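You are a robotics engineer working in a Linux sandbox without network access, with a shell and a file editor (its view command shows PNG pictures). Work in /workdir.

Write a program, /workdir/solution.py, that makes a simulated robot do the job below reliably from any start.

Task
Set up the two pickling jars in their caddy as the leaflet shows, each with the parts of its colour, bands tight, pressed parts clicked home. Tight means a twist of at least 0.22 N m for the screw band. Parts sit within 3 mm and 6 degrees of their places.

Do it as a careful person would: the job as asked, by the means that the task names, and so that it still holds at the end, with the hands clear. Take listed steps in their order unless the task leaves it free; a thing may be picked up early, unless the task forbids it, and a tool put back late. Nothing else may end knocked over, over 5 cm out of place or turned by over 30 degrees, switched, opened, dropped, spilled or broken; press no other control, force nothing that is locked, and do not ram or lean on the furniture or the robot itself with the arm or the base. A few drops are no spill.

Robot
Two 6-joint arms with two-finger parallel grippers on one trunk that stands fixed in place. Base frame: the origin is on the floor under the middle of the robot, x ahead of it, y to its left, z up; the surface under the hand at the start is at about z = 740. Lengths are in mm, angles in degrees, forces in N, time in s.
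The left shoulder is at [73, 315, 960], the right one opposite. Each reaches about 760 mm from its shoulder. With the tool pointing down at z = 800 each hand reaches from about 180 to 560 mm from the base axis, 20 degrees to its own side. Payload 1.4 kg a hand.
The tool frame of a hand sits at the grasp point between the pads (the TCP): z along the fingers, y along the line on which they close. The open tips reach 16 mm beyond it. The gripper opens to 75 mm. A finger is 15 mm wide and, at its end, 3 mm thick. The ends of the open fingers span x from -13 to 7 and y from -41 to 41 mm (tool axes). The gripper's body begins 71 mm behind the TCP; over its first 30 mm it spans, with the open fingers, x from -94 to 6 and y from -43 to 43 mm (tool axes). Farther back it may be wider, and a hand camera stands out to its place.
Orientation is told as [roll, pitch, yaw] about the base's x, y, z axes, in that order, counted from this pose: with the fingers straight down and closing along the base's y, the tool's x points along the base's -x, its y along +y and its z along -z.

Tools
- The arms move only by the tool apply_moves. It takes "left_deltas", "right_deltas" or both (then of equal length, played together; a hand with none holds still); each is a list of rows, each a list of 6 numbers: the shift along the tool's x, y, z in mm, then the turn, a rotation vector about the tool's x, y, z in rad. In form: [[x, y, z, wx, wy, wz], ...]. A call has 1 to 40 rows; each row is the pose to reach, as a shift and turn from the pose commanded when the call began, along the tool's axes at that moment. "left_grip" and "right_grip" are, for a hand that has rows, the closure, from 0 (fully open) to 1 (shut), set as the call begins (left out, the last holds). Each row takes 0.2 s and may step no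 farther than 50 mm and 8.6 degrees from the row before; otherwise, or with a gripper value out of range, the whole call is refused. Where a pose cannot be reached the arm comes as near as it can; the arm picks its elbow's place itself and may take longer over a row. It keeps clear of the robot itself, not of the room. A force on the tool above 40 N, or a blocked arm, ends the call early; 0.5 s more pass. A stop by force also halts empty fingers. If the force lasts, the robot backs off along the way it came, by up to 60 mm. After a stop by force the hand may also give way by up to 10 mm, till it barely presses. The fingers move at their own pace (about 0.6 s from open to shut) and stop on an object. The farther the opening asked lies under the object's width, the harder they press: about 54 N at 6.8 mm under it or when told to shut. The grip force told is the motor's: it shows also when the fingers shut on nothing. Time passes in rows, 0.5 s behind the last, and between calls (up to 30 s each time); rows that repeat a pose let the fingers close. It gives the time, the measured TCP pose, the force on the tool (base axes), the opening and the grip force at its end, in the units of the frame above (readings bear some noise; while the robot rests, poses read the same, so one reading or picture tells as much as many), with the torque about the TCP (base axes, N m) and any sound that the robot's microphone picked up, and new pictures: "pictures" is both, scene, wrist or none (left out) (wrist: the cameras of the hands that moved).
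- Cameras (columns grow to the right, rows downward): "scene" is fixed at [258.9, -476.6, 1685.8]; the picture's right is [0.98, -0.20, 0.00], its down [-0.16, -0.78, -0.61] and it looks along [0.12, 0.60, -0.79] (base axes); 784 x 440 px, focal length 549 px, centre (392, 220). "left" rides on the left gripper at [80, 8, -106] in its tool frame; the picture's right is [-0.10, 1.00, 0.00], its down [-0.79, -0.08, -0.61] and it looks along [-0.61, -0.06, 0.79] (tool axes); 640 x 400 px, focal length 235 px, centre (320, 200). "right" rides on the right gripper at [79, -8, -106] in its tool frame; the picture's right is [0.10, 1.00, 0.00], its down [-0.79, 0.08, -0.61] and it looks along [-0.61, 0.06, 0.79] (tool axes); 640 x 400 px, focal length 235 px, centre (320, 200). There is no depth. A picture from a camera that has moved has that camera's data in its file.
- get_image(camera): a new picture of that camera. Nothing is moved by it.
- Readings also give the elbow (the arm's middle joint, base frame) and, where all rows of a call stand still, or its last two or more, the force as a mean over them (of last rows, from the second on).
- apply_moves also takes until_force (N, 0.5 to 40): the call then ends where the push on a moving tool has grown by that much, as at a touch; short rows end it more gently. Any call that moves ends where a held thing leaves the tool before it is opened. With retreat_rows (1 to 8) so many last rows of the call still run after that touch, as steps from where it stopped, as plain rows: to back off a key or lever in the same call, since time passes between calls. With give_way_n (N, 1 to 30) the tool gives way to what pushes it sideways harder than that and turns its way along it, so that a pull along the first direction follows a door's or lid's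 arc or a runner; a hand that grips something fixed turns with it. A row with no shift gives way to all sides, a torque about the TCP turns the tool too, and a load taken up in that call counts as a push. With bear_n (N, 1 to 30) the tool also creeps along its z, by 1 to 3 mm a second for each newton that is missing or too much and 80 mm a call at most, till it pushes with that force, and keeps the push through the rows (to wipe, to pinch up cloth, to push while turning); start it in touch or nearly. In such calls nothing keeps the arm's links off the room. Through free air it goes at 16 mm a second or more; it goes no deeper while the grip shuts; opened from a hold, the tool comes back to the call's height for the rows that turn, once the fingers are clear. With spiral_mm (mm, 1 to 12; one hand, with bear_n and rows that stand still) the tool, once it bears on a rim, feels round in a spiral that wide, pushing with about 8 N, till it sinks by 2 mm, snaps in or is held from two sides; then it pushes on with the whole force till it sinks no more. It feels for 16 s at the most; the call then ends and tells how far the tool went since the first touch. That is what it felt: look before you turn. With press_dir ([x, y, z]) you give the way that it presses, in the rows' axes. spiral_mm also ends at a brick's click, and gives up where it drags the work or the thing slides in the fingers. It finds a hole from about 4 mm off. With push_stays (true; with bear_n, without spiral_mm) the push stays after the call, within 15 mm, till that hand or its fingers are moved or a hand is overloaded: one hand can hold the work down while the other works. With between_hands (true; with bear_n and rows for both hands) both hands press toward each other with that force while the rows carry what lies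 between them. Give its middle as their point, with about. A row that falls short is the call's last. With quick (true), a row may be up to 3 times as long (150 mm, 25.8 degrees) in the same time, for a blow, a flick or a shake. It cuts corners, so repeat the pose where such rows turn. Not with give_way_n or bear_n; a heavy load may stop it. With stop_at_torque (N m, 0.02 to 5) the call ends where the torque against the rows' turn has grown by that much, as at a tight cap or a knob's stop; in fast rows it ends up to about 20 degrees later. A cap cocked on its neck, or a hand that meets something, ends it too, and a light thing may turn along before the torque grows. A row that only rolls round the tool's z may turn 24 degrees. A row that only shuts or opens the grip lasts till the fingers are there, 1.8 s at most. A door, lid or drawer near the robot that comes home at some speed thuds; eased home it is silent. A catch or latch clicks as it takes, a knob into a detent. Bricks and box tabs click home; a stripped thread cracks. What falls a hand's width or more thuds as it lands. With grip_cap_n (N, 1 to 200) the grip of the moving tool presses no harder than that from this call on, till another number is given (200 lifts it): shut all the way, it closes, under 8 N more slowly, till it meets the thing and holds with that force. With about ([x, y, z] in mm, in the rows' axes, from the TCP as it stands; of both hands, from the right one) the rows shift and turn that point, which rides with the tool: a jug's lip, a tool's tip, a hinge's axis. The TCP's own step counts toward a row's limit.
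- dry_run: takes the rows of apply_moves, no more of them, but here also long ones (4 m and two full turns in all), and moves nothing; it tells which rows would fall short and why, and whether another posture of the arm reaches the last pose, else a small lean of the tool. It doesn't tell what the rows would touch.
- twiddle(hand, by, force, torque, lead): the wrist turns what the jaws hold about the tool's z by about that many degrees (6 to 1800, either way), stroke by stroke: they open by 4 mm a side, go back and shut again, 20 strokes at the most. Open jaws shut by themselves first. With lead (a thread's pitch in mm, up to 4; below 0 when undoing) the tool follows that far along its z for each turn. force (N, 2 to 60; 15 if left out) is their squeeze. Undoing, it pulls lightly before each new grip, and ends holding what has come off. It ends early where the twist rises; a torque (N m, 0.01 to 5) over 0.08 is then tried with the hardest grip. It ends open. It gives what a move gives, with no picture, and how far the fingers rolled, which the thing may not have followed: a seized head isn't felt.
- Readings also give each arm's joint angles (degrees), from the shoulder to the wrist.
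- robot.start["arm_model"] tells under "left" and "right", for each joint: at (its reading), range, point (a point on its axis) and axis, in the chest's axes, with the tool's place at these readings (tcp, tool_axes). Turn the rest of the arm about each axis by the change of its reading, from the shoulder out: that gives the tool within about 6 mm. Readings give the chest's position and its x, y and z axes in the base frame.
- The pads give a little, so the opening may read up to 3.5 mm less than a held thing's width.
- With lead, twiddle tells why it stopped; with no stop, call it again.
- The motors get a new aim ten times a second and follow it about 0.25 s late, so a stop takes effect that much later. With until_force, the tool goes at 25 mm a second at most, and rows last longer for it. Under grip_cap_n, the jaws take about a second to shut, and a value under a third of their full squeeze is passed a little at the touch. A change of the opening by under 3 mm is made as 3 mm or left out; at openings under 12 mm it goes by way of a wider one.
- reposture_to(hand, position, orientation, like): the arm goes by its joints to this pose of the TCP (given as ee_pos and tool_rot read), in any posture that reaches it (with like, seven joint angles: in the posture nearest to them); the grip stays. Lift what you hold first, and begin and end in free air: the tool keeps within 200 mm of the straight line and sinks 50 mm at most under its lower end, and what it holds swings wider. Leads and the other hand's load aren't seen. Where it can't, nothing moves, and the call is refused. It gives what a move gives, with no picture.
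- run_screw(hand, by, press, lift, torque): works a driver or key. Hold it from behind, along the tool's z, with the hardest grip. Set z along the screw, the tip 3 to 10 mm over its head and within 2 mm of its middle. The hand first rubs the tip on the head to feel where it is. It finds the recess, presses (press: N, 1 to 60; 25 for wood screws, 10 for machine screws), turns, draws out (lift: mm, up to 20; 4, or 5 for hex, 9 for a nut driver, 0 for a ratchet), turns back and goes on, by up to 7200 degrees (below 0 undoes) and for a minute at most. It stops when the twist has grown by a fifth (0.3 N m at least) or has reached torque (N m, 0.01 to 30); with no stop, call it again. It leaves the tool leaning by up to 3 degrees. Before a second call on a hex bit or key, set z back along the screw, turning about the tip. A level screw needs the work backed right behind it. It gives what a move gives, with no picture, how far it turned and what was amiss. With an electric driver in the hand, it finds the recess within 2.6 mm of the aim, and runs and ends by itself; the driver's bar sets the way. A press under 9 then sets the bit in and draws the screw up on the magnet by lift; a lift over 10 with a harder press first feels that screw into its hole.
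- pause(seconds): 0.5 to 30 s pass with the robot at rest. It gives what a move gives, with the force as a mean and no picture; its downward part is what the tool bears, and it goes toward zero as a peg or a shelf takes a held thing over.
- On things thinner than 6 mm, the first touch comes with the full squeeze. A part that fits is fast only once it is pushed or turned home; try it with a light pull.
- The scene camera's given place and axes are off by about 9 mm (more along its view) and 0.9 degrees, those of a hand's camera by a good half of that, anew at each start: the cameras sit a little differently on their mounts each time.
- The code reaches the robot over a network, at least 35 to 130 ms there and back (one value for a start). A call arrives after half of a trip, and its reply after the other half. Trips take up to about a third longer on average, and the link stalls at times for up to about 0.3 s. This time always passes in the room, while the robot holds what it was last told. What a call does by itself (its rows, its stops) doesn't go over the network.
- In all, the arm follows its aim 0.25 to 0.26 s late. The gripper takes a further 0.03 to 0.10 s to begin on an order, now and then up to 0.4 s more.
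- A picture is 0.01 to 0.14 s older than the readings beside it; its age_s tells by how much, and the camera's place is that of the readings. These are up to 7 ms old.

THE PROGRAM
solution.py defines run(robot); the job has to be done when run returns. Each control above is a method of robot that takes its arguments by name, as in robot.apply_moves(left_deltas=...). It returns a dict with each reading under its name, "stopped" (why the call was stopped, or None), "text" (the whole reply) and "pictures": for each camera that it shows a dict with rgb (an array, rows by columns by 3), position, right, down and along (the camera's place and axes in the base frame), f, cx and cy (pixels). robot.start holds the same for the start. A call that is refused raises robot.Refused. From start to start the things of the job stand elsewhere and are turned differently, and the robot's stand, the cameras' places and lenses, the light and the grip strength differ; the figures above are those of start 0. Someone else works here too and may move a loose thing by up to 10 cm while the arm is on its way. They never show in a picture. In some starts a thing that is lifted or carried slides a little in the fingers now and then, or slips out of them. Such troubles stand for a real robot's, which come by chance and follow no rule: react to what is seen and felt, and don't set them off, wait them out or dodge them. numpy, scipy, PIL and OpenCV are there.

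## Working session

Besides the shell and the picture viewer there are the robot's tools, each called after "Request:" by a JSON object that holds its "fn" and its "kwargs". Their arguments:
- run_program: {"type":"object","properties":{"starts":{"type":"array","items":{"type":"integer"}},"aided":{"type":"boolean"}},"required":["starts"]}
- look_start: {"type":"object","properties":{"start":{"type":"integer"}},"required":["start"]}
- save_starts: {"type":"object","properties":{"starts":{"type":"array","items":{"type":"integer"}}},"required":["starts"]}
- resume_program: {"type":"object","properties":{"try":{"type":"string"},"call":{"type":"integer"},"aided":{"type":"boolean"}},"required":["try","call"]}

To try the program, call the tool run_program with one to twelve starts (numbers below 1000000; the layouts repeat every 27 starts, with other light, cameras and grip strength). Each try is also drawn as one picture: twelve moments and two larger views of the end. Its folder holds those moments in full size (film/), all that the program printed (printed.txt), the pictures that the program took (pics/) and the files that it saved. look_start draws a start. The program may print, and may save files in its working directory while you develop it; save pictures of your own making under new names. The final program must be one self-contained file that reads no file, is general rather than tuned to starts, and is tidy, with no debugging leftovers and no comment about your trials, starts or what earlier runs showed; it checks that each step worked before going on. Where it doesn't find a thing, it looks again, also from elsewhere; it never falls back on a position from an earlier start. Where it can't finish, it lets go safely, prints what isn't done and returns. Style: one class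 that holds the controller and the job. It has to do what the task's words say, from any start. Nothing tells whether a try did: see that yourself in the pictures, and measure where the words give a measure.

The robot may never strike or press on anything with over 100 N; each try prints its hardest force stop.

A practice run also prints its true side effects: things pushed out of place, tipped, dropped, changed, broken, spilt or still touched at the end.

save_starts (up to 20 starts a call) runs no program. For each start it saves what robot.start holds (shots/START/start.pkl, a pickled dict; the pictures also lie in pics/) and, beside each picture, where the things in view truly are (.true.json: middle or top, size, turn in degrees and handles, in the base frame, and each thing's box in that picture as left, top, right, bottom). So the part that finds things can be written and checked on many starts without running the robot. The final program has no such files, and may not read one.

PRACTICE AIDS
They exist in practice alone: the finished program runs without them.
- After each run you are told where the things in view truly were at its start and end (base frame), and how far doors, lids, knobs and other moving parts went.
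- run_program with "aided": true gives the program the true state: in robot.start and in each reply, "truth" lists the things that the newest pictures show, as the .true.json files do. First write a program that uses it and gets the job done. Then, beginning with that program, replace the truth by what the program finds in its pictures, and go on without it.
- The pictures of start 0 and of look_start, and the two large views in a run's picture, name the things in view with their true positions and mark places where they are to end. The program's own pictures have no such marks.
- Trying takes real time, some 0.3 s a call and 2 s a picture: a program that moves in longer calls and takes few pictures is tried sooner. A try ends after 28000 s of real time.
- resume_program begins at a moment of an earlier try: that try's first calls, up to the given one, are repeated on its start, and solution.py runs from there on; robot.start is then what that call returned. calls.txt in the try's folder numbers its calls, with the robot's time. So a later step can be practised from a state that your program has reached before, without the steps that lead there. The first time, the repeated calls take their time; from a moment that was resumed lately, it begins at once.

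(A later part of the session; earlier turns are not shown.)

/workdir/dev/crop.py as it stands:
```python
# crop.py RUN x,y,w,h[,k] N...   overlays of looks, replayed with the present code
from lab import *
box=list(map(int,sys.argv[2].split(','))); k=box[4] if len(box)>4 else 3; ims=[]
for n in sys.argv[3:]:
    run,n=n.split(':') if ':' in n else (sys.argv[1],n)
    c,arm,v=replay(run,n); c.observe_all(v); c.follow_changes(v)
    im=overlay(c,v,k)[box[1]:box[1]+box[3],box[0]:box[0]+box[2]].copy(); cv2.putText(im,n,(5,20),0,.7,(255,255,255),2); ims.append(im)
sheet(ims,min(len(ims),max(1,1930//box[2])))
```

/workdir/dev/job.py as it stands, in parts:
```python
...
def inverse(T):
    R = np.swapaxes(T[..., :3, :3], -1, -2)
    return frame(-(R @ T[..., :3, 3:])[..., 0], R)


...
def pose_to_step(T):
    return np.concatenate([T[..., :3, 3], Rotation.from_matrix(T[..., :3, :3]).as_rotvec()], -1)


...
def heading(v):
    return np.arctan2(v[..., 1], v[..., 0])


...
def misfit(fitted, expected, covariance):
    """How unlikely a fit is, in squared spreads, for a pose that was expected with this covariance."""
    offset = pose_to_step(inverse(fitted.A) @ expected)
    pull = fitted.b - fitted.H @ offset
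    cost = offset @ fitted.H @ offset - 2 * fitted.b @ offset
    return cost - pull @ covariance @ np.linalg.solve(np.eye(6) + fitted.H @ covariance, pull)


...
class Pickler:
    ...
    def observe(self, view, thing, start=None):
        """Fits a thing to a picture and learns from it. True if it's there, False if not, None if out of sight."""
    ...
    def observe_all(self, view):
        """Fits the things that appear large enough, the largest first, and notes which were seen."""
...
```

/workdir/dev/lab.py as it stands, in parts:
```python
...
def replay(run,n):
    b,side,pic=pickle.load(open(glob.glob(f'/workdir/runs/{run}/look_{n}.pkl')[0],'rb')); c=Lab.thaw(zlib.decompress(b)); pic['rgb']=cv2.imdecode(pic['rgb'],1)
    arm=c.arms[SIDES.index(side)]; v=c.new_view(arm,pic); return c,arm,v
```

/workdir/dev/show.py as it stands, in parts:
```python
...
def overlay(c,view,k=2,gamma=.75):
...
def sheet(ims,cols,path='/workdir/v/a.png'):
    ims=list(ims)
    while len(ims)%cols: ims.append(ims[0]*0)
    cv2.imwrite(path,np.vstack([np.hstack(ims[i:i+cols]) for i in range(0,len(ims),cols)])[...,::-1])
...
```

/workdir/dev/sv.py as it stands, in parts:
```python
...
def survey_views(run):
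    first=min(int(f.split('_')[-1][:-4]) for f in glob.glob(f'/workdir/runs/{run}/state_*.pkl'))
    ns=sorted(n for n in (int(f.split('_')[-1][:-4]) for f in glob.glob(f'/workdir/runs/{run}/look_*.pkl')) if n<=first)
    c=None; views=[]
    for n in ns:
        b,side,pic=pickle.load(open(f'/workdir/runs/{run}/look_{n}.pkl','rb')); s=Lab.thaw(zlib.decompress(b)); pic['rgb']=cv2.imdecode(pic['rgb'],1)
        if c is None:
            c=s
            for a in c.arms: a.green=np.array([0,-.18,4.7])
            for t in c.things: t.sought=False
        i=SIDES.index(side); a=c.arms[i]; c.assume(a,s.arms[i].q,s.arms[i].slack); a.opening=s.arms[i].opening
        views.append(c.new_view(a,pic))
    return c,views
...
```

View /workdir/v/a.png

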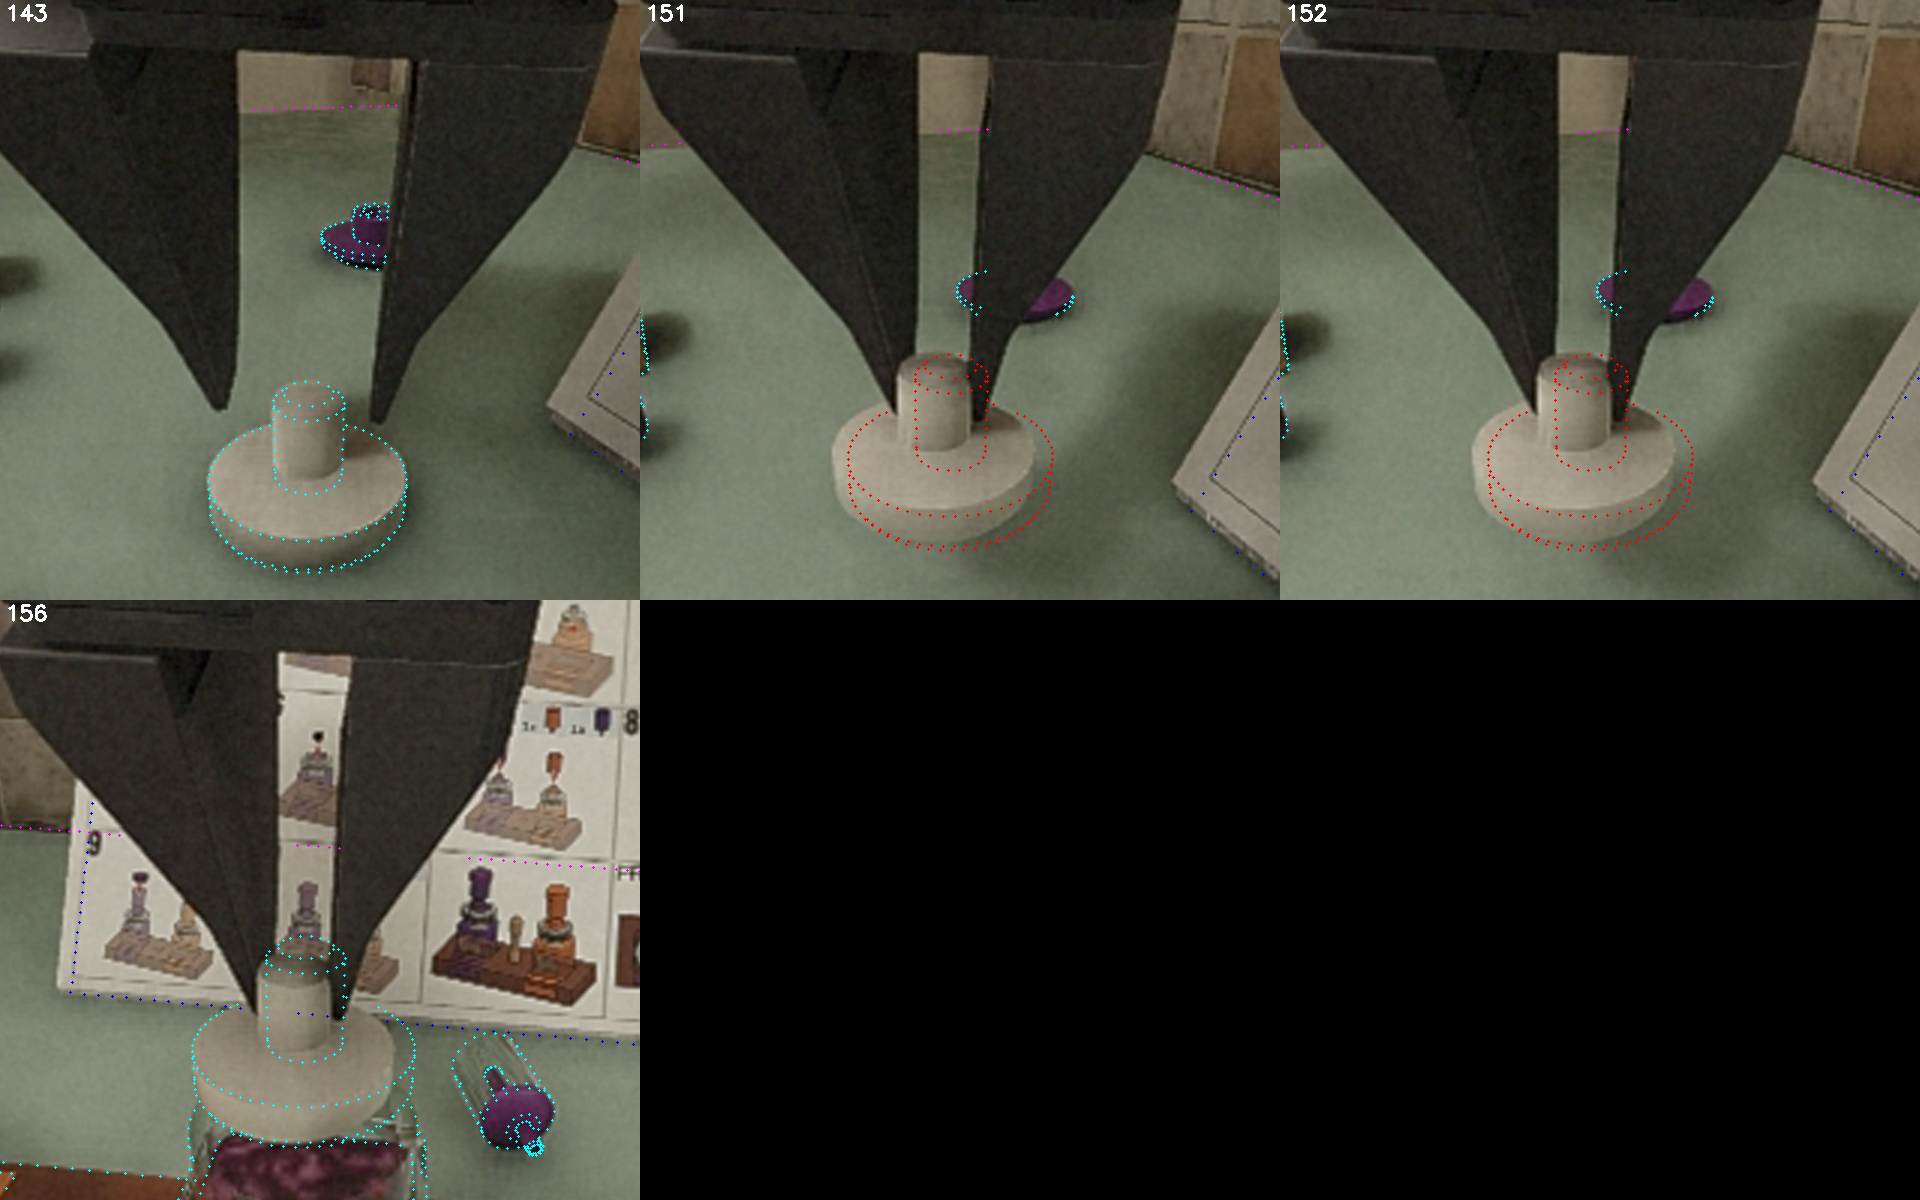

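```bash
cd /workdir; cat dev/sv.py; cat > dev/t_f.py <<'E'
from lab import *
ims=[]
for run in sys.argv[1:]:
    fs=sorted(int(f.split('_')[-1][:-4]) for f in glob.glob(f'/workdir/runs/{run}/look_*.pkl'))
    done=set()
    for n in fs[12:]:
        c,arm,v=replay(run,n)
        if arm.side in done or arm.opening<74: continue
        done.add(arm.side); r=c.observe(v,arm.fingers); f=arm.fingers.fitted
        print(run,n,arm.side,r,f and (f.count,round(f.coloured,2),round(f.support,2)),arm.camera.local[:3,3],np.sqrt(np.diag(c.covariance[arm.camera.slot,arm.camera.slot]))*[1,1,1,57,57,57])
        ims.append(overlay(c,v,2)[0:520,320:960])
        if len(done)==2: break
sheet(ims,3)
E
python dev/t_f.py 024_start7 024_start19 024_start6
```

```text
# sv.py RUN : replays the survey of a Lab run with the present code, draws overlays
from lab import *
def survey_views(run):
    first=min(int(f.split('_')[-1][:-4]) for f in glob.glob(f'/workdir/runs/{run}/state_*.pkl'))
    ns=sorted(n for n in (int(f.split('_')[-1][:-4]) for f in glob.glob(f'/workdir/runs/{run}/look_*.pkl')) if n<=first)
    c=None; views=[]
    for n in ns:
        b,side,pic=pickle.load(open(f'/workdir/runs/{run}/look_{n}.pkl','rb')); s=Lab.thaw(zlib.decompress(b)); pic['rgb']=cv2.imdecode(pic['rgb'],1)
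        if c is None:
            c=s
            for a in c.arms: a.green=np.array([0,-.18,4.7])
            for t in c.things: t.sought=False
        i=SIDES.index(side); a=c.arms[i]; c.assume(a,s.arms[i].q,s.arms[i].slack); a.opening=s.arms[i].opening
        views.append(c.new_view(a,pic))
    return c,views
if __name__=='__main__':
    run=sys.argv[1]; c,views=survey_views(run); c.make_sense(views); compare(c,truth(int(run.split('start')[1])))
    print([name(t) for t in c.missing()],*[f'{name(t)}{c.pose(t)[:2,3].round()}' for t in c.things])
    ims=[]
    for v in views: c.observe_all(v); ims.append(overlay(c,v,1))
    sheet(ims,3)
024_start19 234 right True (140, np.float32(0.96), np.float32(0.99)) [ 81.95 -12.58 -98.25] [0.4  0.16 0.11 0.07 0.16 0.16]
024_start6 277 right True (142, np.float32(0.98), np.float32(0.94)) [ 80.82  -9.62 -97.48] [0.32 0.14 0.1  0.05 0.13 0.14]
024_start6 334 left True (138, np.float32(0.79), np.float32(0.97)) [  83.2     9.26 -102.3 ] [0.46 0.3  0.11 0.12 0.19 0.19]
```

View /workdir/v/a.png

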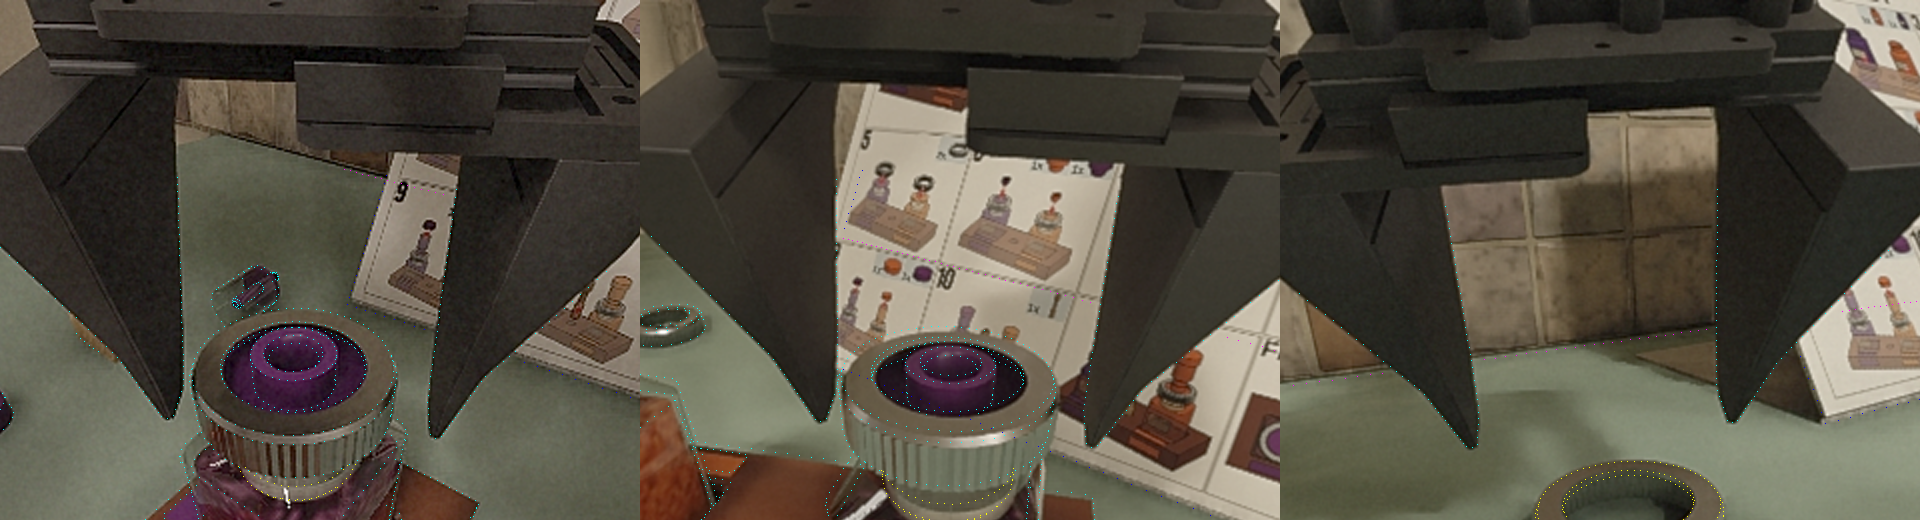

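```bash
cd /workdir; cat > dev/t_f.py <<'E'
from sv import *
ims=[]
for run in sys.argv[1:]:
    c,views=survey_views(run); last={}
    for v in views:
        r=c.observe(v,v.arm.fingers); f=v.arm.fingers.fitted; last[v.arm.side]=v
        print(run,v.arm.side,r,f and (f.count,round(float(f.coloured),2),round(float(f.support),2)),v.arm.camera.local[:3,3])
    ims+=[overlay(c,v,3)[150:750,480:1440] for v in last.values()]
sheet(ims,2)
E
python dev/t_f.py 024_start7
```

```text
024_start7 left True (132, 0.85, 1.0) [  83.77   11.9  -110.02]
024_start7 left True (132, 0.87, 0.97) [  83.73   12.05 -110.13]
024_start7 left True (132, 0.91, 0.9) [  83.74   11.9  -110.16]
024_start7 left True (132, 0.82, 0.98) [  83.75   11.92 -110.16]
024_start7 right True (148, 0.6, 0.52) [ 76.69 -15.19 -98.1 ]
024_start7 right True (148, 0.5, 0.52) [ 76.73 -15.24 -98.11]
024_start7 right True (148, 0.66, 0.51) [ 76.72 -15.31 -98.08]
024_start7 right True (148, 0.64, 0.52) [ 76.7  -15.15 -98.07]
024_start7 right True (148, 0.72, 0.51) [ 76.8  -14.95 -98.1 ]
024_start7 right True (148, 0.62, 0.48) [ 76.8  -14.91 -98.15]
024_start7 left True (132, 0.96, 0.95) [  83.76   11.96 -110.16]
024_start7 left True (132, 0.84, 1.0) [  83.73   12.14 -110.2 ]
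```

View /workdir/v/a.png

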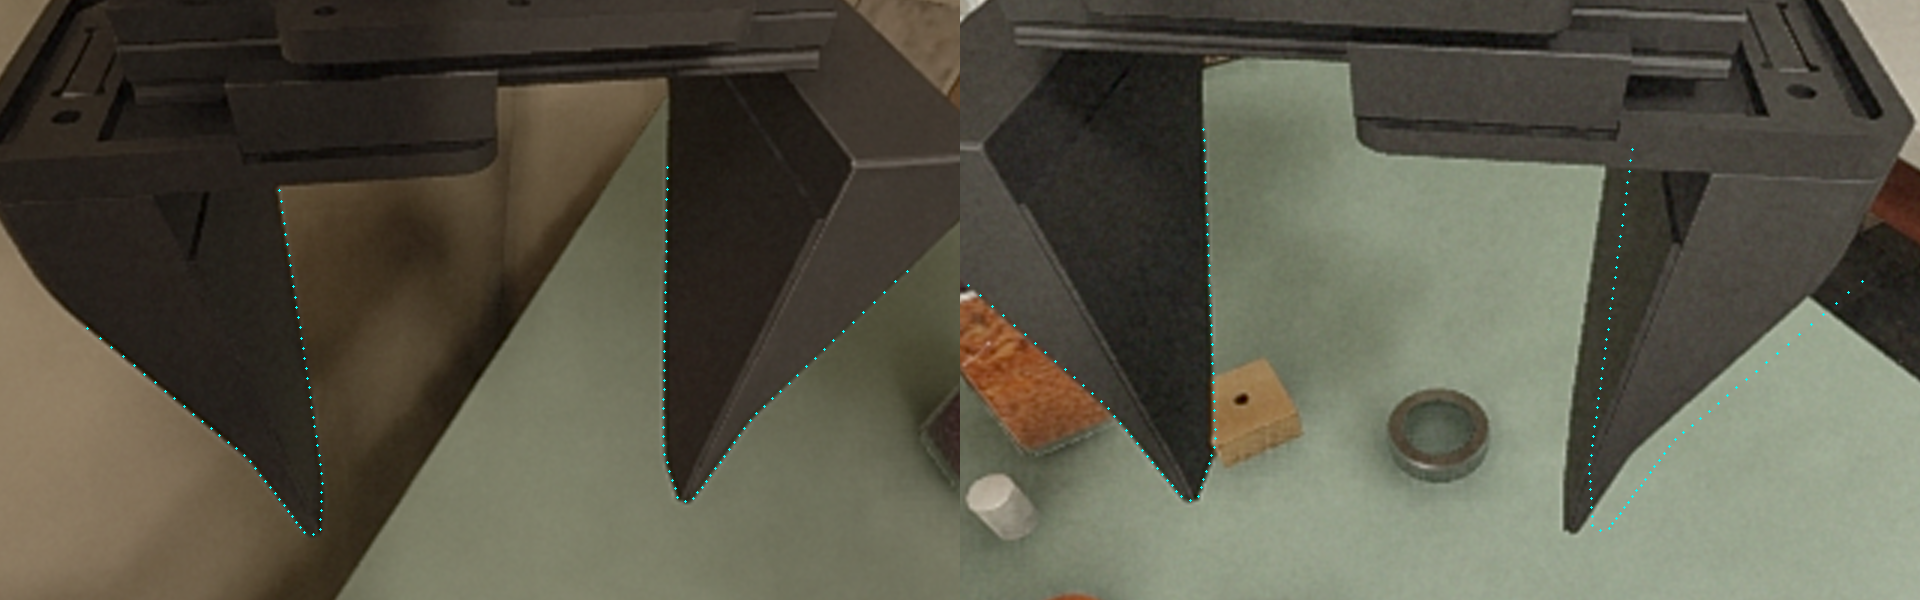

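```bash
cd /workdir; sed -n '80,162p' runs/024_start19/log.txt | cut -c1-200; 
```

```text
== o.lid at call 171 t 272.6 real 71164
 plan o.lid right cost 2.0 [ 589. -516.  766.] yaw -30 lean -25 -> seat [308. -40. 873.] yaw 48 lean -25 (0.1s)
   look 174: o.lid(178,1.00,0.80)
   look 177: o.lid(193,0.99,0.84)
  close_on [177-181]  F [-0.2  0.   0.9] Mz -0.05 w 22.4
   look 183: o.lid(196,0.96,0.69)
 plan o.lid right cost 1.6 held -> seat [307. -40. 874.] yaw 48 lean -24 (0.0s)
   look 185: o.lid(195,0.92,0.75) off [ 0.1  1.7 24.7] tilt 0.1
   look 191: o.jar(136,0.82,0.79) o.lid(195,0.93,0.74) off [1.5 0.4 6.3] tilt 0.3
   look 195: o.jar(135,0.81,0.82) o.lid(195,0.91,0.73) off [-0.   0.   8.3] tilt 0.2
  bear [196-198] 3 off [-0.2 -1.3  3.2] tilt 0.7 F [ 0.  -0.1  0.9] Mz 0.0 w 22.4
  bear [198-200] 6 off [-0.3 -1.6  2.7] tilt 0.8 F [0.4 0.  0.1] Mz -0.03 w 22.4
  bear [200-202] 6 off [-0.3 -1.4  1.1] tilt 0.7 F [0.4 0.9 0.5] Mz -0.03 w 22.4
  insert [183-202] off [-0.3 -1.4  1.1] tilt 0.7 F [0.4 0.9 0.5] Mz -0.03 w 22.4
   look 206: o.lid(186,1.00,0.77)
  leave [202-206]  F [-0.8 -0.9 -1. ] Mz -0.02 w 33.4
== o.lid at call 206 t 317.1 real 71217
 DONE o.lid [-0.5 -0.8  1. ] tilt 0.3 
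== p.band at call 206 t 317.1 real 71217
 plan p.band right cost 4.1 [380.  88. 759.] yaw 30 lean -10 -> seat [444. -31. 862.] yaw 33 lean -10 (0.1s)
   look 209: p.jar!(162,0.08,0.41) p.band(241,0.94,0.79)
   look 211: p.jar!(138,0.17,0.43) p.band(252,0.92,0.84)
  close_on [211-216]  F [0.8 0.3 1. ] Mz 0.02 w 55.6
   look 218: p.jar!(156,0.19,0.49) p.band(247,0.85,0.85)
 plan p.band right cost 4.0 held -> seat [444. -31. 861.] yaw 33 lean -10 (0.0s)
   look 220: p.jar(118,0.96,0.77) p.lid(122,0.81,0.71) p.band(247,0.97,0.89) off [ 0.7 -0.4 28.6] tilt 0.4
   look 224: p.jar(123,0.91,0.75) p.lid(128,0.65,0.82) p.band(245,0.90,0.79) off [-0.7 -0.3 16.6] tilt 0.4
  bear [225-227] 4 off [-0.3  0.2  6.3] tilt 0.4 F [0.1 1.  0.5] Mz -0.04 w 55.6
  insert [218-227] off [-0.3  0.2  6.3] tilt 0.4 F [0.1 1.  0.5] Mz -0.04 w 55.6
   look 234: p.jar(108,0.85,0.70) p.lid(117,1.00,0.75) p.band(251,0.92,0.88)
  close_on [234-240] off [-0.2 -0.3  4.4] tilt 0.3 F [0.3 0.  0.2] Mz 0.01 w 56.8
   look 247: p.jar(106,0.95,0.77) p.lid(106,1.00,0.75) p.band(243,0.95,0.88)
  close_on [247-253] off [-0.  -0.2  3.2] tilt 0.3 F [ 0.7 -0.2  1.6] Mz 0.0 w 57.0
   look 260: p.jar(107,0.96,0.73) p.lid(103,1.00,0.79) p.band(244,0.92,0.84)
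  close_on [260-266] off [-0.1 -0.4  1.8] tilt 0.2 F [0.8 0.4 2.1] Mz 0.04 w 55.4
   look 273: p.jar(108,0.95,0.70) p.lid(104,1.00,0.77) p.band(232,0.91,0.95)
  close_on [273-279] off [-0.1 -0.3  0.6] tilt 0.3 F [-0.9 -0.7  0.1] Mz -0.01 w 56.8
   [281] stopped in row 25 (right hand): the torque grew by the amount asked; the commanded pose is now the measured one
  tight [281-287] off [ 1.1 -2.6 -0.9] tilt 0.7 F [-2.1 -1.5  0.2] Mz 0.11 w 55.6 True
  tighten [227-287] off [ 1.1 -2.6 -0.9] tilt 0.7 F [-2.1 -1.5  0.2] Mz 0.11 w 55.6
   look 291: p.jar(173,0.84,0.59) p.lid(91,1.00,0.84) p.band(228,0.94,0.88)
  leave [287-291]  F [-0.7 -0.4 -1.2] Mz -0.01 w 67.6
== p.band at call 291 t 472.3 real 71469
 DONE p.band [-0.1 -1.2  0.2] tilt 0.4 
== o.band at call 291 t 472.3 real 71469
 plan o.band right cost 4.2 [ 275. -192.  759.] yaw 75 lean -5 -> seat [310. -37. 862.] yaw 62 lean -5 (0.1s)
   look 295: o.band(243,0.91,0.87)
   look 297: o.band(253,0.93,0.88)
  close_on [297-303]  F [0.5 0.3 0.1] Mz 0.0 w 55.9
   look 305: o.band(251,0.86,0.84)
 plan o.band right cost 3.9 held -> seat [310. -38. 860.] yaw 62 lean -5 (0.0s)
   look 307: p.jar!(109,0.07,0.45) o.jar(134,0.87,0.62) o.lid(128,0.50,0.36) o.band(252,0.86,0.90) p.band!(138,0.68,0.24) off [-1.5  4.4 30.9] tilt 0.3
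   look 312: p.jar!(117,0.19,0.41) o.jar(141,0.85,0.66) o.lid!(116,0.21,0.31) o.band(250,0.84,0.88) p.band!(139,0.66,0.19) off [ 0.6  0.4 14.5] tilt 0.2
  bear [313-315] 3 off [-0.2 -0.1 12.8] tilt 0.2 F [-0.5 -1.3 -0.3] Mz 0.04 w 55.8
  bear [315-317] 6 off [-0.1 -0.2 12.6] tilt 0.3 F [-0.5  0.7 -0.3] Mz 0.06 w 55.8
   look 326: o.jar(148,0.73,0.59) o.lid!(119,0.16,0.25) o.band(250,0.84,0.88) p.band!(145,0.61,0.19) off [-0.3 -0.8 15.2] tilt 0.2
  bear [327-329] 3 off [-2.1 -3.1 12.9] tilt 0.5 F [-0.1 -0.7  1.4] Mz -0.01 w 55.8
  bear [329-331] 6 off [-2.4 -3.6 13. ] tilt 0.7 F [ 0.9 -0.8  1.9] Mz -0.01 w 55.8
   look 337: o.jar(146,0.77,0.58) o.lid!(129,0.13,0.33) o.band(249,0.84,0.89) p.band!(147,0.63,0.25) off [-0.4 -0.5 16.4] tilt 0.3
  bear [338-340] 3 off [-3.5 -4.4 13. ] tilt 1.4 F [0.7 0.7 0.6] Mz -0.01 w 55.8
  bear [340-342] 6 off [-3.8 -4.9 13. ] tilt 1.5 F [-1.1 -0.3 -0.4] Mz 0.0 w 55.8
   look 349: o.jar(148,0.77,0.58) o.lid!(130,0.13,0.37) o.band(249,0.86,0.91) p.band!(150,0.60,0.21) off [-0.1 -0.6 17.7] tilt 0.1
  bear [350-352] 3 off [-1.9 -2.7 12.5] tilt 0.8 F [-0.9 -0.4  0.2] Mz 0.0 w 55.8
  bear [352-354] 6 off [-1.7 -2.9 12.4] tilt 0.8 F [-0.6 -1.1  0.4] Mz 0.04 w 55.8
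MISHAP [354] o.band: it doesn't go in ['g', 'insert']
  recover [354-356] off [-1.5 -3.2 49. ] tilt 0.4 F [0.3 0.4 0. ] Mz -0.01 w 55.8
== o.band at call 356 t 556.2 real 71627
 plan o.band right cost 3.9 held -> seat [309. -34. 860.] yaw 62 lean -5 (0.0s)
   look 358: o.lid!(121,0.64,0.21) o.band(249,0.90,0.91) off [-0.2 -1.8 34. ] tilt 0.7
   look 361: o.jar(142,0.89,0.69) p.lid!(56,0.84,0.31) o.lid!(117,0.21,0.30) o.band(249,0.84,0.90) off [ 0.5 -0.3 16.2] tilt 0.2
  bear [362-364] 3 off [-0.1 -1.2 12.2] tilt 0.3 F [-0.3 -1.   0.9] Mz 0.03 w 55.7
  bear [364-366] 6 off [-0.5 -1.7 12.5] tilt 0.4 F [-0.5  0.8  1.9] Mz 0.0 w 55.7
   look 371: o.jar(146,0.79,0.69) o.lid!(119,0.17,0.27) o.band(249,0.85,0.85) off [ 0.2 -0.8 15.1] tilt 0.1
  bear [372-374] 3 off [-1.9 -2.3 12. ] tilt 0.9 F [-0.3  0.4 -0.1] Mz 0.03 w 55.7
  bear [374-376] 6 off [-1.8 -2.4 12. ] tilt 0.9 F [-0.5 -1.2  0. ] Mz 0.02 w 55.7
   look 380: o.jar(143,0.78,0.67) o.lid!(120,0.04,0.32) o.band(248,0.84,0.88) off [ 0.   0.3 14.8] tilt 0.1
  bear [381-383] 3 off [-2.5 -2.3 12.7] tilt 0.9 F [0.5 1.  2. ] Mz 0.01 w 55.7
  bear [383-385] 6 off [-3.1 -3.3 12.8] tilt 1.1 F [0.4 0.6 0.2] Mz 0.02 w 55.7
   look 391: o.jar(142,0.77,0.69) o.lid!(112,0.13,0.31) o.band(248,0.86,0.88) off [ 1.2 -0.6 15.4] tilt 0.2
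   look 394: o.jar(142,0.80,0.71) o.lid!(115,0.06,0.35) o.band(248,0.84,0.87) off [ 0.5  0.1 15.3] tilt 0.2
  bear [395-397] 3 off [-0.9 -1.9 11.9] tilt 0.7 F [-0.8 -0.2  0.2] Mz 0.04 w 55.7
  bear [397-399] 6 off [-1.1 -2.  11.8] tilt 0.7 F [-0.1 -0.6 -0.3] Mz -0.01 w 55.7
MISHAP [399] o.band: it doesn't go in ['g', 'insert']
```

```bash
cd /workdir; python dev/crop.py 024_start19 0,0,960,600,1 305 307 >/dev/null; python dev/crop.py 024_start19 480,300,960,750,3 206 307 312 358
```

```text
(no output)
```

View /workdir/v/a.png

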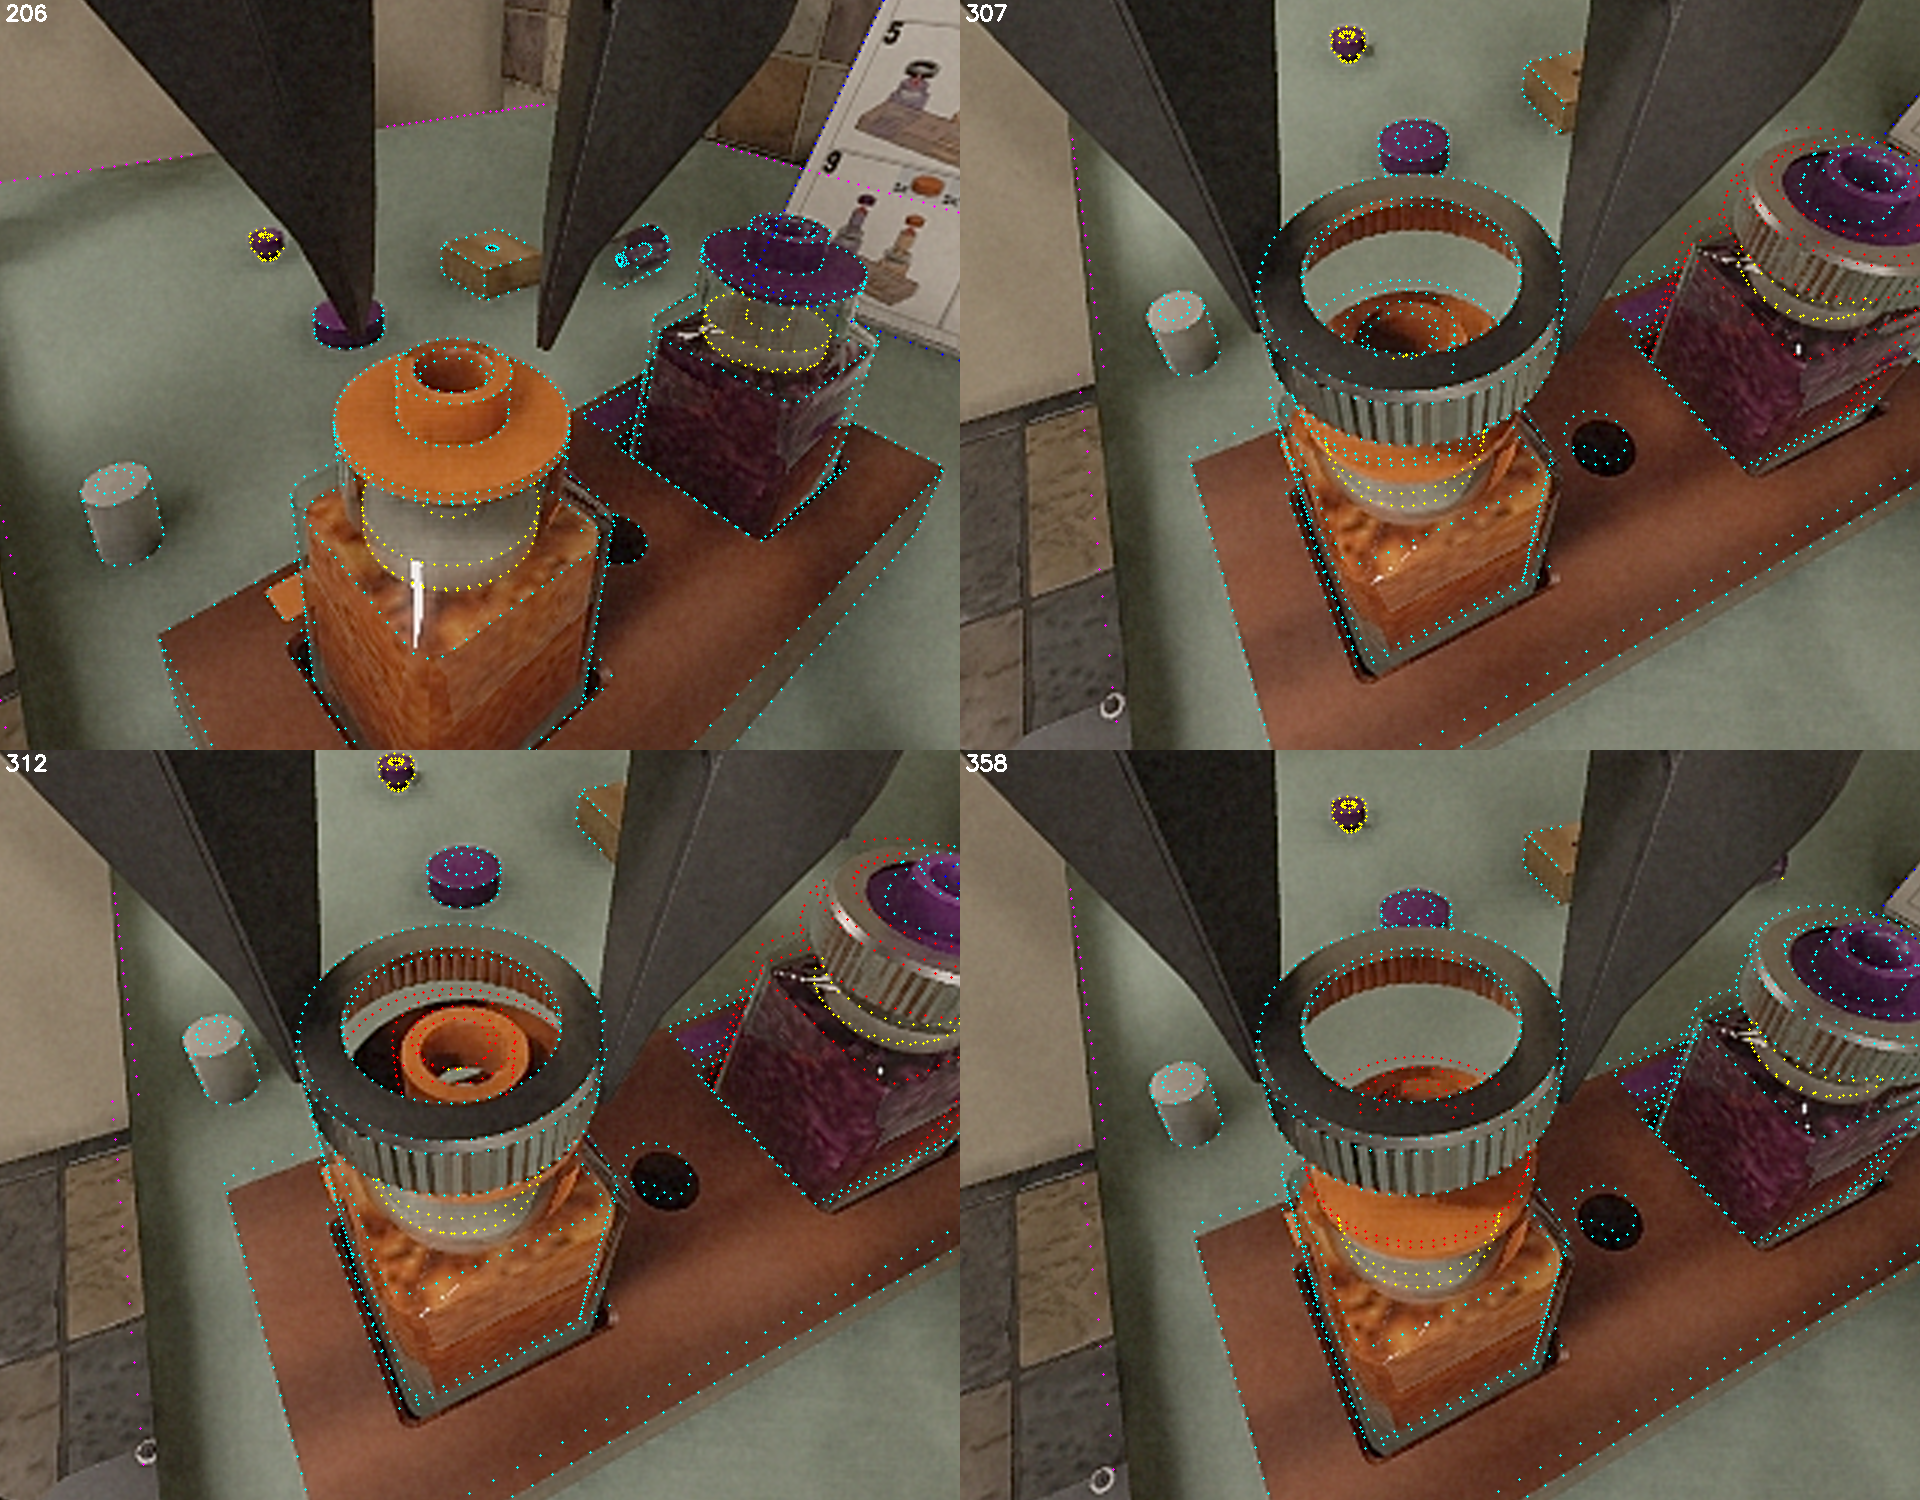

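```bash
cd /workdir; cat > dev/t_dbg.py <<'E'
from lab import *
run=sys.argv[1]; what=sys.argv[2].split(',')
ofit=job.fit
def dfit(view,form,colour,A,expected,cov,vis):
    f=ofit(view,form,colour,A,expected,cov,vis)
    k=[k for k in SHAPES if SHAPES[k] is form][0]
    if k in what and f: print('  ',k,colour,'sd',(np.sqrt(np.diag(cov))*[1,1,1,57,57,57]).round(1),'n',f.count,'col %.2f sup %.2f'%(f.coloured,f.support),'step',(pose_to_step(inverse(expected)@f.A)*[1,1,1,57,57,57]).round(1),'misfit %.0f'%misfit(f,expected,cov))
    return f
job.fit=dfit
for n in sys.argv[3:]:
    c,arm,v=replay(run,n); print(n,c.caddy.local[:3,3],np.degrees(heading(c.caddy.local[:3,0]))); c.observe_all(v)
E
python dev/t_dbg.py 024_start19 caddy,jar,lid 273 291 295 305 307 312; grep -n "caddy" runs/024_start19/*.txt | head
```

```text
273 [378.75 -32.36 740.09] -177.07014228045423
   caddy brown sd [0.9 0.8 0.4 0.1 0.1 0.1] n 234 col 0.73 sup 0.84 step [ 0.1  0.3 -0.1 -0.  -0.1  0. ] misfit 0
   caddy brown sd [3.1 3.1 0.4 0.1 0.1 1.5] n 233 col 0.78 sup 0.84 step [ 0.1  0.4 -0.1 -0.1 -0.1  0.1] misfit 0
   jar cabbage sd [0.3 0.4 0.3 0.1 0.1 0.3] n 108 col 0.95 sup 0.70 step [ 0.   0.3 -0.1  0.  -0.  -0.4] misfit 1
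   lid orange sd [0.3 0.3 0.3 0.4 0.4 0.5] n 18 col 0.56 sup 0.94 step [ 0.   0.2  0.2 -0.1 -0.  -0. ] misfit 1
   lid purple sd [0.2 0.2 0.2 0.3 0.3 0.2] n 104 col 1.00 sup 0.77 step [-0.2  0.2 -0.2  0.  -0.1  0. ] misfit 2
291 [378.76 -32.36 740.09] -177.06877325400123
   caddy brown sd [1.  0.9 0.4 0.2 0.2 0.1] n 216 col 0.98 sup 0.94 step [-0.2  0.2 -0.2  0.  -0.  -0.1] misfit 0
   caddy brown sd [3.2 3.1 0.4 0.2 0.2 1.5] n 213 col 0.98 sup 0.95 step [-0.2  0.2 -0.1  0.1 -0.1 -0.1] misfit 0
   jar cabbage sd [0.3 0.4 0.3 0.1 0.1 0.3] n 173 col 0.84 sup 0.59 step [-0.6 -0.3 -0.1 -0.   0.1  0.3] misfit 4
   lid purple sd [0.2 0.3 0.3 0.3 0.3 0.2] n 91 col 1.00 sup 0.84 step [-0.3  0.5 -0.5 -0.3 -0.1  0.1] misfit 4
295 [378.75 -32.35 740.1 ] -177.06510756867692
   caddy brown sd [1.  0.8 0.7 0.2 0.2 0.1] n 172 col 0.84 sup 0.72 step [-1.1 -0.7  1.2 -0.2  0.2 -0.1] misfit 3
   caddy brown sd [3.2 3.1 0.7 0.2 0.2 1.5] n 162 col 0.92 sup 0.71 step [-1.3 -1.1  1.1 -0.2  0.3 -0.4] misfit 2
   jar carrot sd [0.4 0.4 0.3 0.2 0.2 0.4] n 20 col 1.00 sup 0.83 step [-0.  -0.   0.  -0.   0.  -0.1] misfit 0
305 [378.73 -32.38 740.11] -177.07263957210913
   caddy brown sd [0.8 0.7 0.6 0.1 0.1 0.1] n 146 col 0.82 sup 0.79 step [ 0.3 -0.7  0.4 -0.1 -0.  -0.1] misfit 1
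   caddy brown sd [3.1 3.1 0.6 0.1 0.1 1.5] n 143 col 0.96 sup 0.86 step [-0.  -1.8 -0.1  0.1  0.1 -0.7] misfit 1
   jar carrot sd [0.3 0.3 0.3 0.2 0.2 0.4] n 17 col 1.00 sup 0.72 step [-0.3  0.1  0.  -0.   0.   0.2] misfit 1
307 [378.71 -32.37 740.1 ] -177.0817637596412
   caddy brown sd [0.9 1.  0.4 0.1 0.1 0.1] n 327 col 0.66 sup 0.50 step [-0.1 -3.  -0.1 -0.3  0.1  0.5] misfit 11
   caddy brown sd [3.1 3.2 0.4 0.1 0.1 1.5] n 302 col 0.85 sup 0.62 step [-0.1 -5.1 -0.2 -0.1  0.  -0.2] misfit 3
   jar carrot sd [0.4 0.7 0.3 0.2 0.2 0.6] n 134 col 0.87 sup 0.62 step [-0.2 -0.2  0.1  0.  -0.  -0.7] misfit 1
   jar cabbage sd [0.5 0.7 0.4 0.2 0.1 0.9] n 109 col 0.07 sup 0.45 step [-0.   0.5 -0.1 -0.  -0.  -0.1] misfit 0
   lid orange sd [0.4 0.3 0.3 0.3 0.3 0.4] n 128 col 0.50 sup 0.36 step [-0.3  0.3 -0.2 -0.   0.   0.1] misfit 2
   lid purple sd [0.5 0.7 0.3 0.3 0.3 0.9] n 56 col 0.63 sup 0.42 step [-0.  -0.5 -0.   0.   0.  -0.1] misfit 0
312 [378.11 -28.25 740.1 ] -177.37347499770425
   caddy brown sd [0.7 0.7 0.3 0.1 0.1 0.2] n 336 col 0.88 sup 0.56 step [ 0.1 -0.1  0.1 -0.   0.   0.1] misfit 0
   caddy brown sd [3.1 3.1 0.3 0.1 0.1 1.5] n 337 col 0.88 sup 0.55 step [ 0.1 -0.1  0.1 -0.1  0.   0.1] misfit 0
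   jar carrot sd [0.3 0.4 0.2 0.2 0.1 0.4] n 141 col 0.85 sup 0.66 step [-0.2  0.1  0.   0.  -0.  -0.4] misfit 1
   jar cabbage sd [0.4 0.4 0.2 0.1 0.1 0.8] n 117 col 0.19 sup 0.41 step [ 0.1  0.3 -0.1 -0.  -0.   0.2] misfit 0
   lid orange sd [0.3 0.2 0.3 0.3 0.3 0.3] n 116 col 0.21 sup 0.31 step [-0.2  0.  -0.2  0.2  0.1  0.1] misfit 1
   lid purple sd [0.4 0.4 0.3 0.3 0.2 0.8] n 60 col 0.62 sup 0.37 step [-0.1 -0.4 -0.1  0.  -0.  -0.1] misfit 1
runs/024_start19/log.txt:1:survey missing [] table [-213.76  777.02  928.35  576.54] p.jar[491.  96.] o.jar[ 479. -171.] p.weight[284. 212.] o.weight[ 526. -294.] p.lid[ 569. -126.] o.lid[ 593. -518.] p.band[ 275. -191.] o.band[382.  89.] p.grommet[398. 305.] o.grommet[ 564. -346.] p.airlock[624. 148.] o.airlock[ 302. -286.] p.bell[ 426. -521.] o.bell[256.  91.] p.cap[396. 184.] o.cap[ 426. -336.] .caddy[379. -33.] .tamper[ 379. -162.] .holder[ 379. -162.] .block[ 498. -409.] .block[507. 195.] [array([-4.,  0., -4., -4.]), array([ 0. , -0.1, -4. , -4. ])]
```

```bash
cd /workdir; ls runs/024_start19 | grep -v "look_\|state_"; cat > dev/t_pre.py <<'E'
from lab import *
box=list(map(int,sys.argv[2].split(','))); k=box[4]; ims=[]
for n in sys.argv[3:]:
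    c,arm,v=replay(sys.argv[1],n); print(n,np.degrees(arm.q),arm.slack)
    im=overlay(c,v,k)[box[1]:box[1]+box[3],box[0]:box[0]+box[2]].copy(); cv2.putText(im,n,(5,20),0,.7,(255,255,255),2); ims.append(im)
sheet(ims,min(len(ims),max(1,1930//box[2])))
E
python dev/t_pre.py 024_start19 320,200,960,600,2 291 297 305 307
```

```text
calls.txt
film
film.png
log.txt
pics
printed.txt
solution.py
291 [ 33.48  46.51 -29.48 -24.38  -4.11 -65.4 ] [-0.78 -1.   -1.    1.   -0.59 -1.  ]
297 [ 31.8   17.22  50.49 -74.82   7.3   41.5 ] [-0.44  1.    1.   -1.    1.    0.52]
305 [ 31.42  11.43  48.17 -66.34   7.62  41.8 ] [-1.   -1.   -1.    1.    0.56  1.  ]
307 [ 47.44  25.63   2.02 -35.9    6.02  13.3 ] [ 1.  1. -1.  1. -1. -1.]
```

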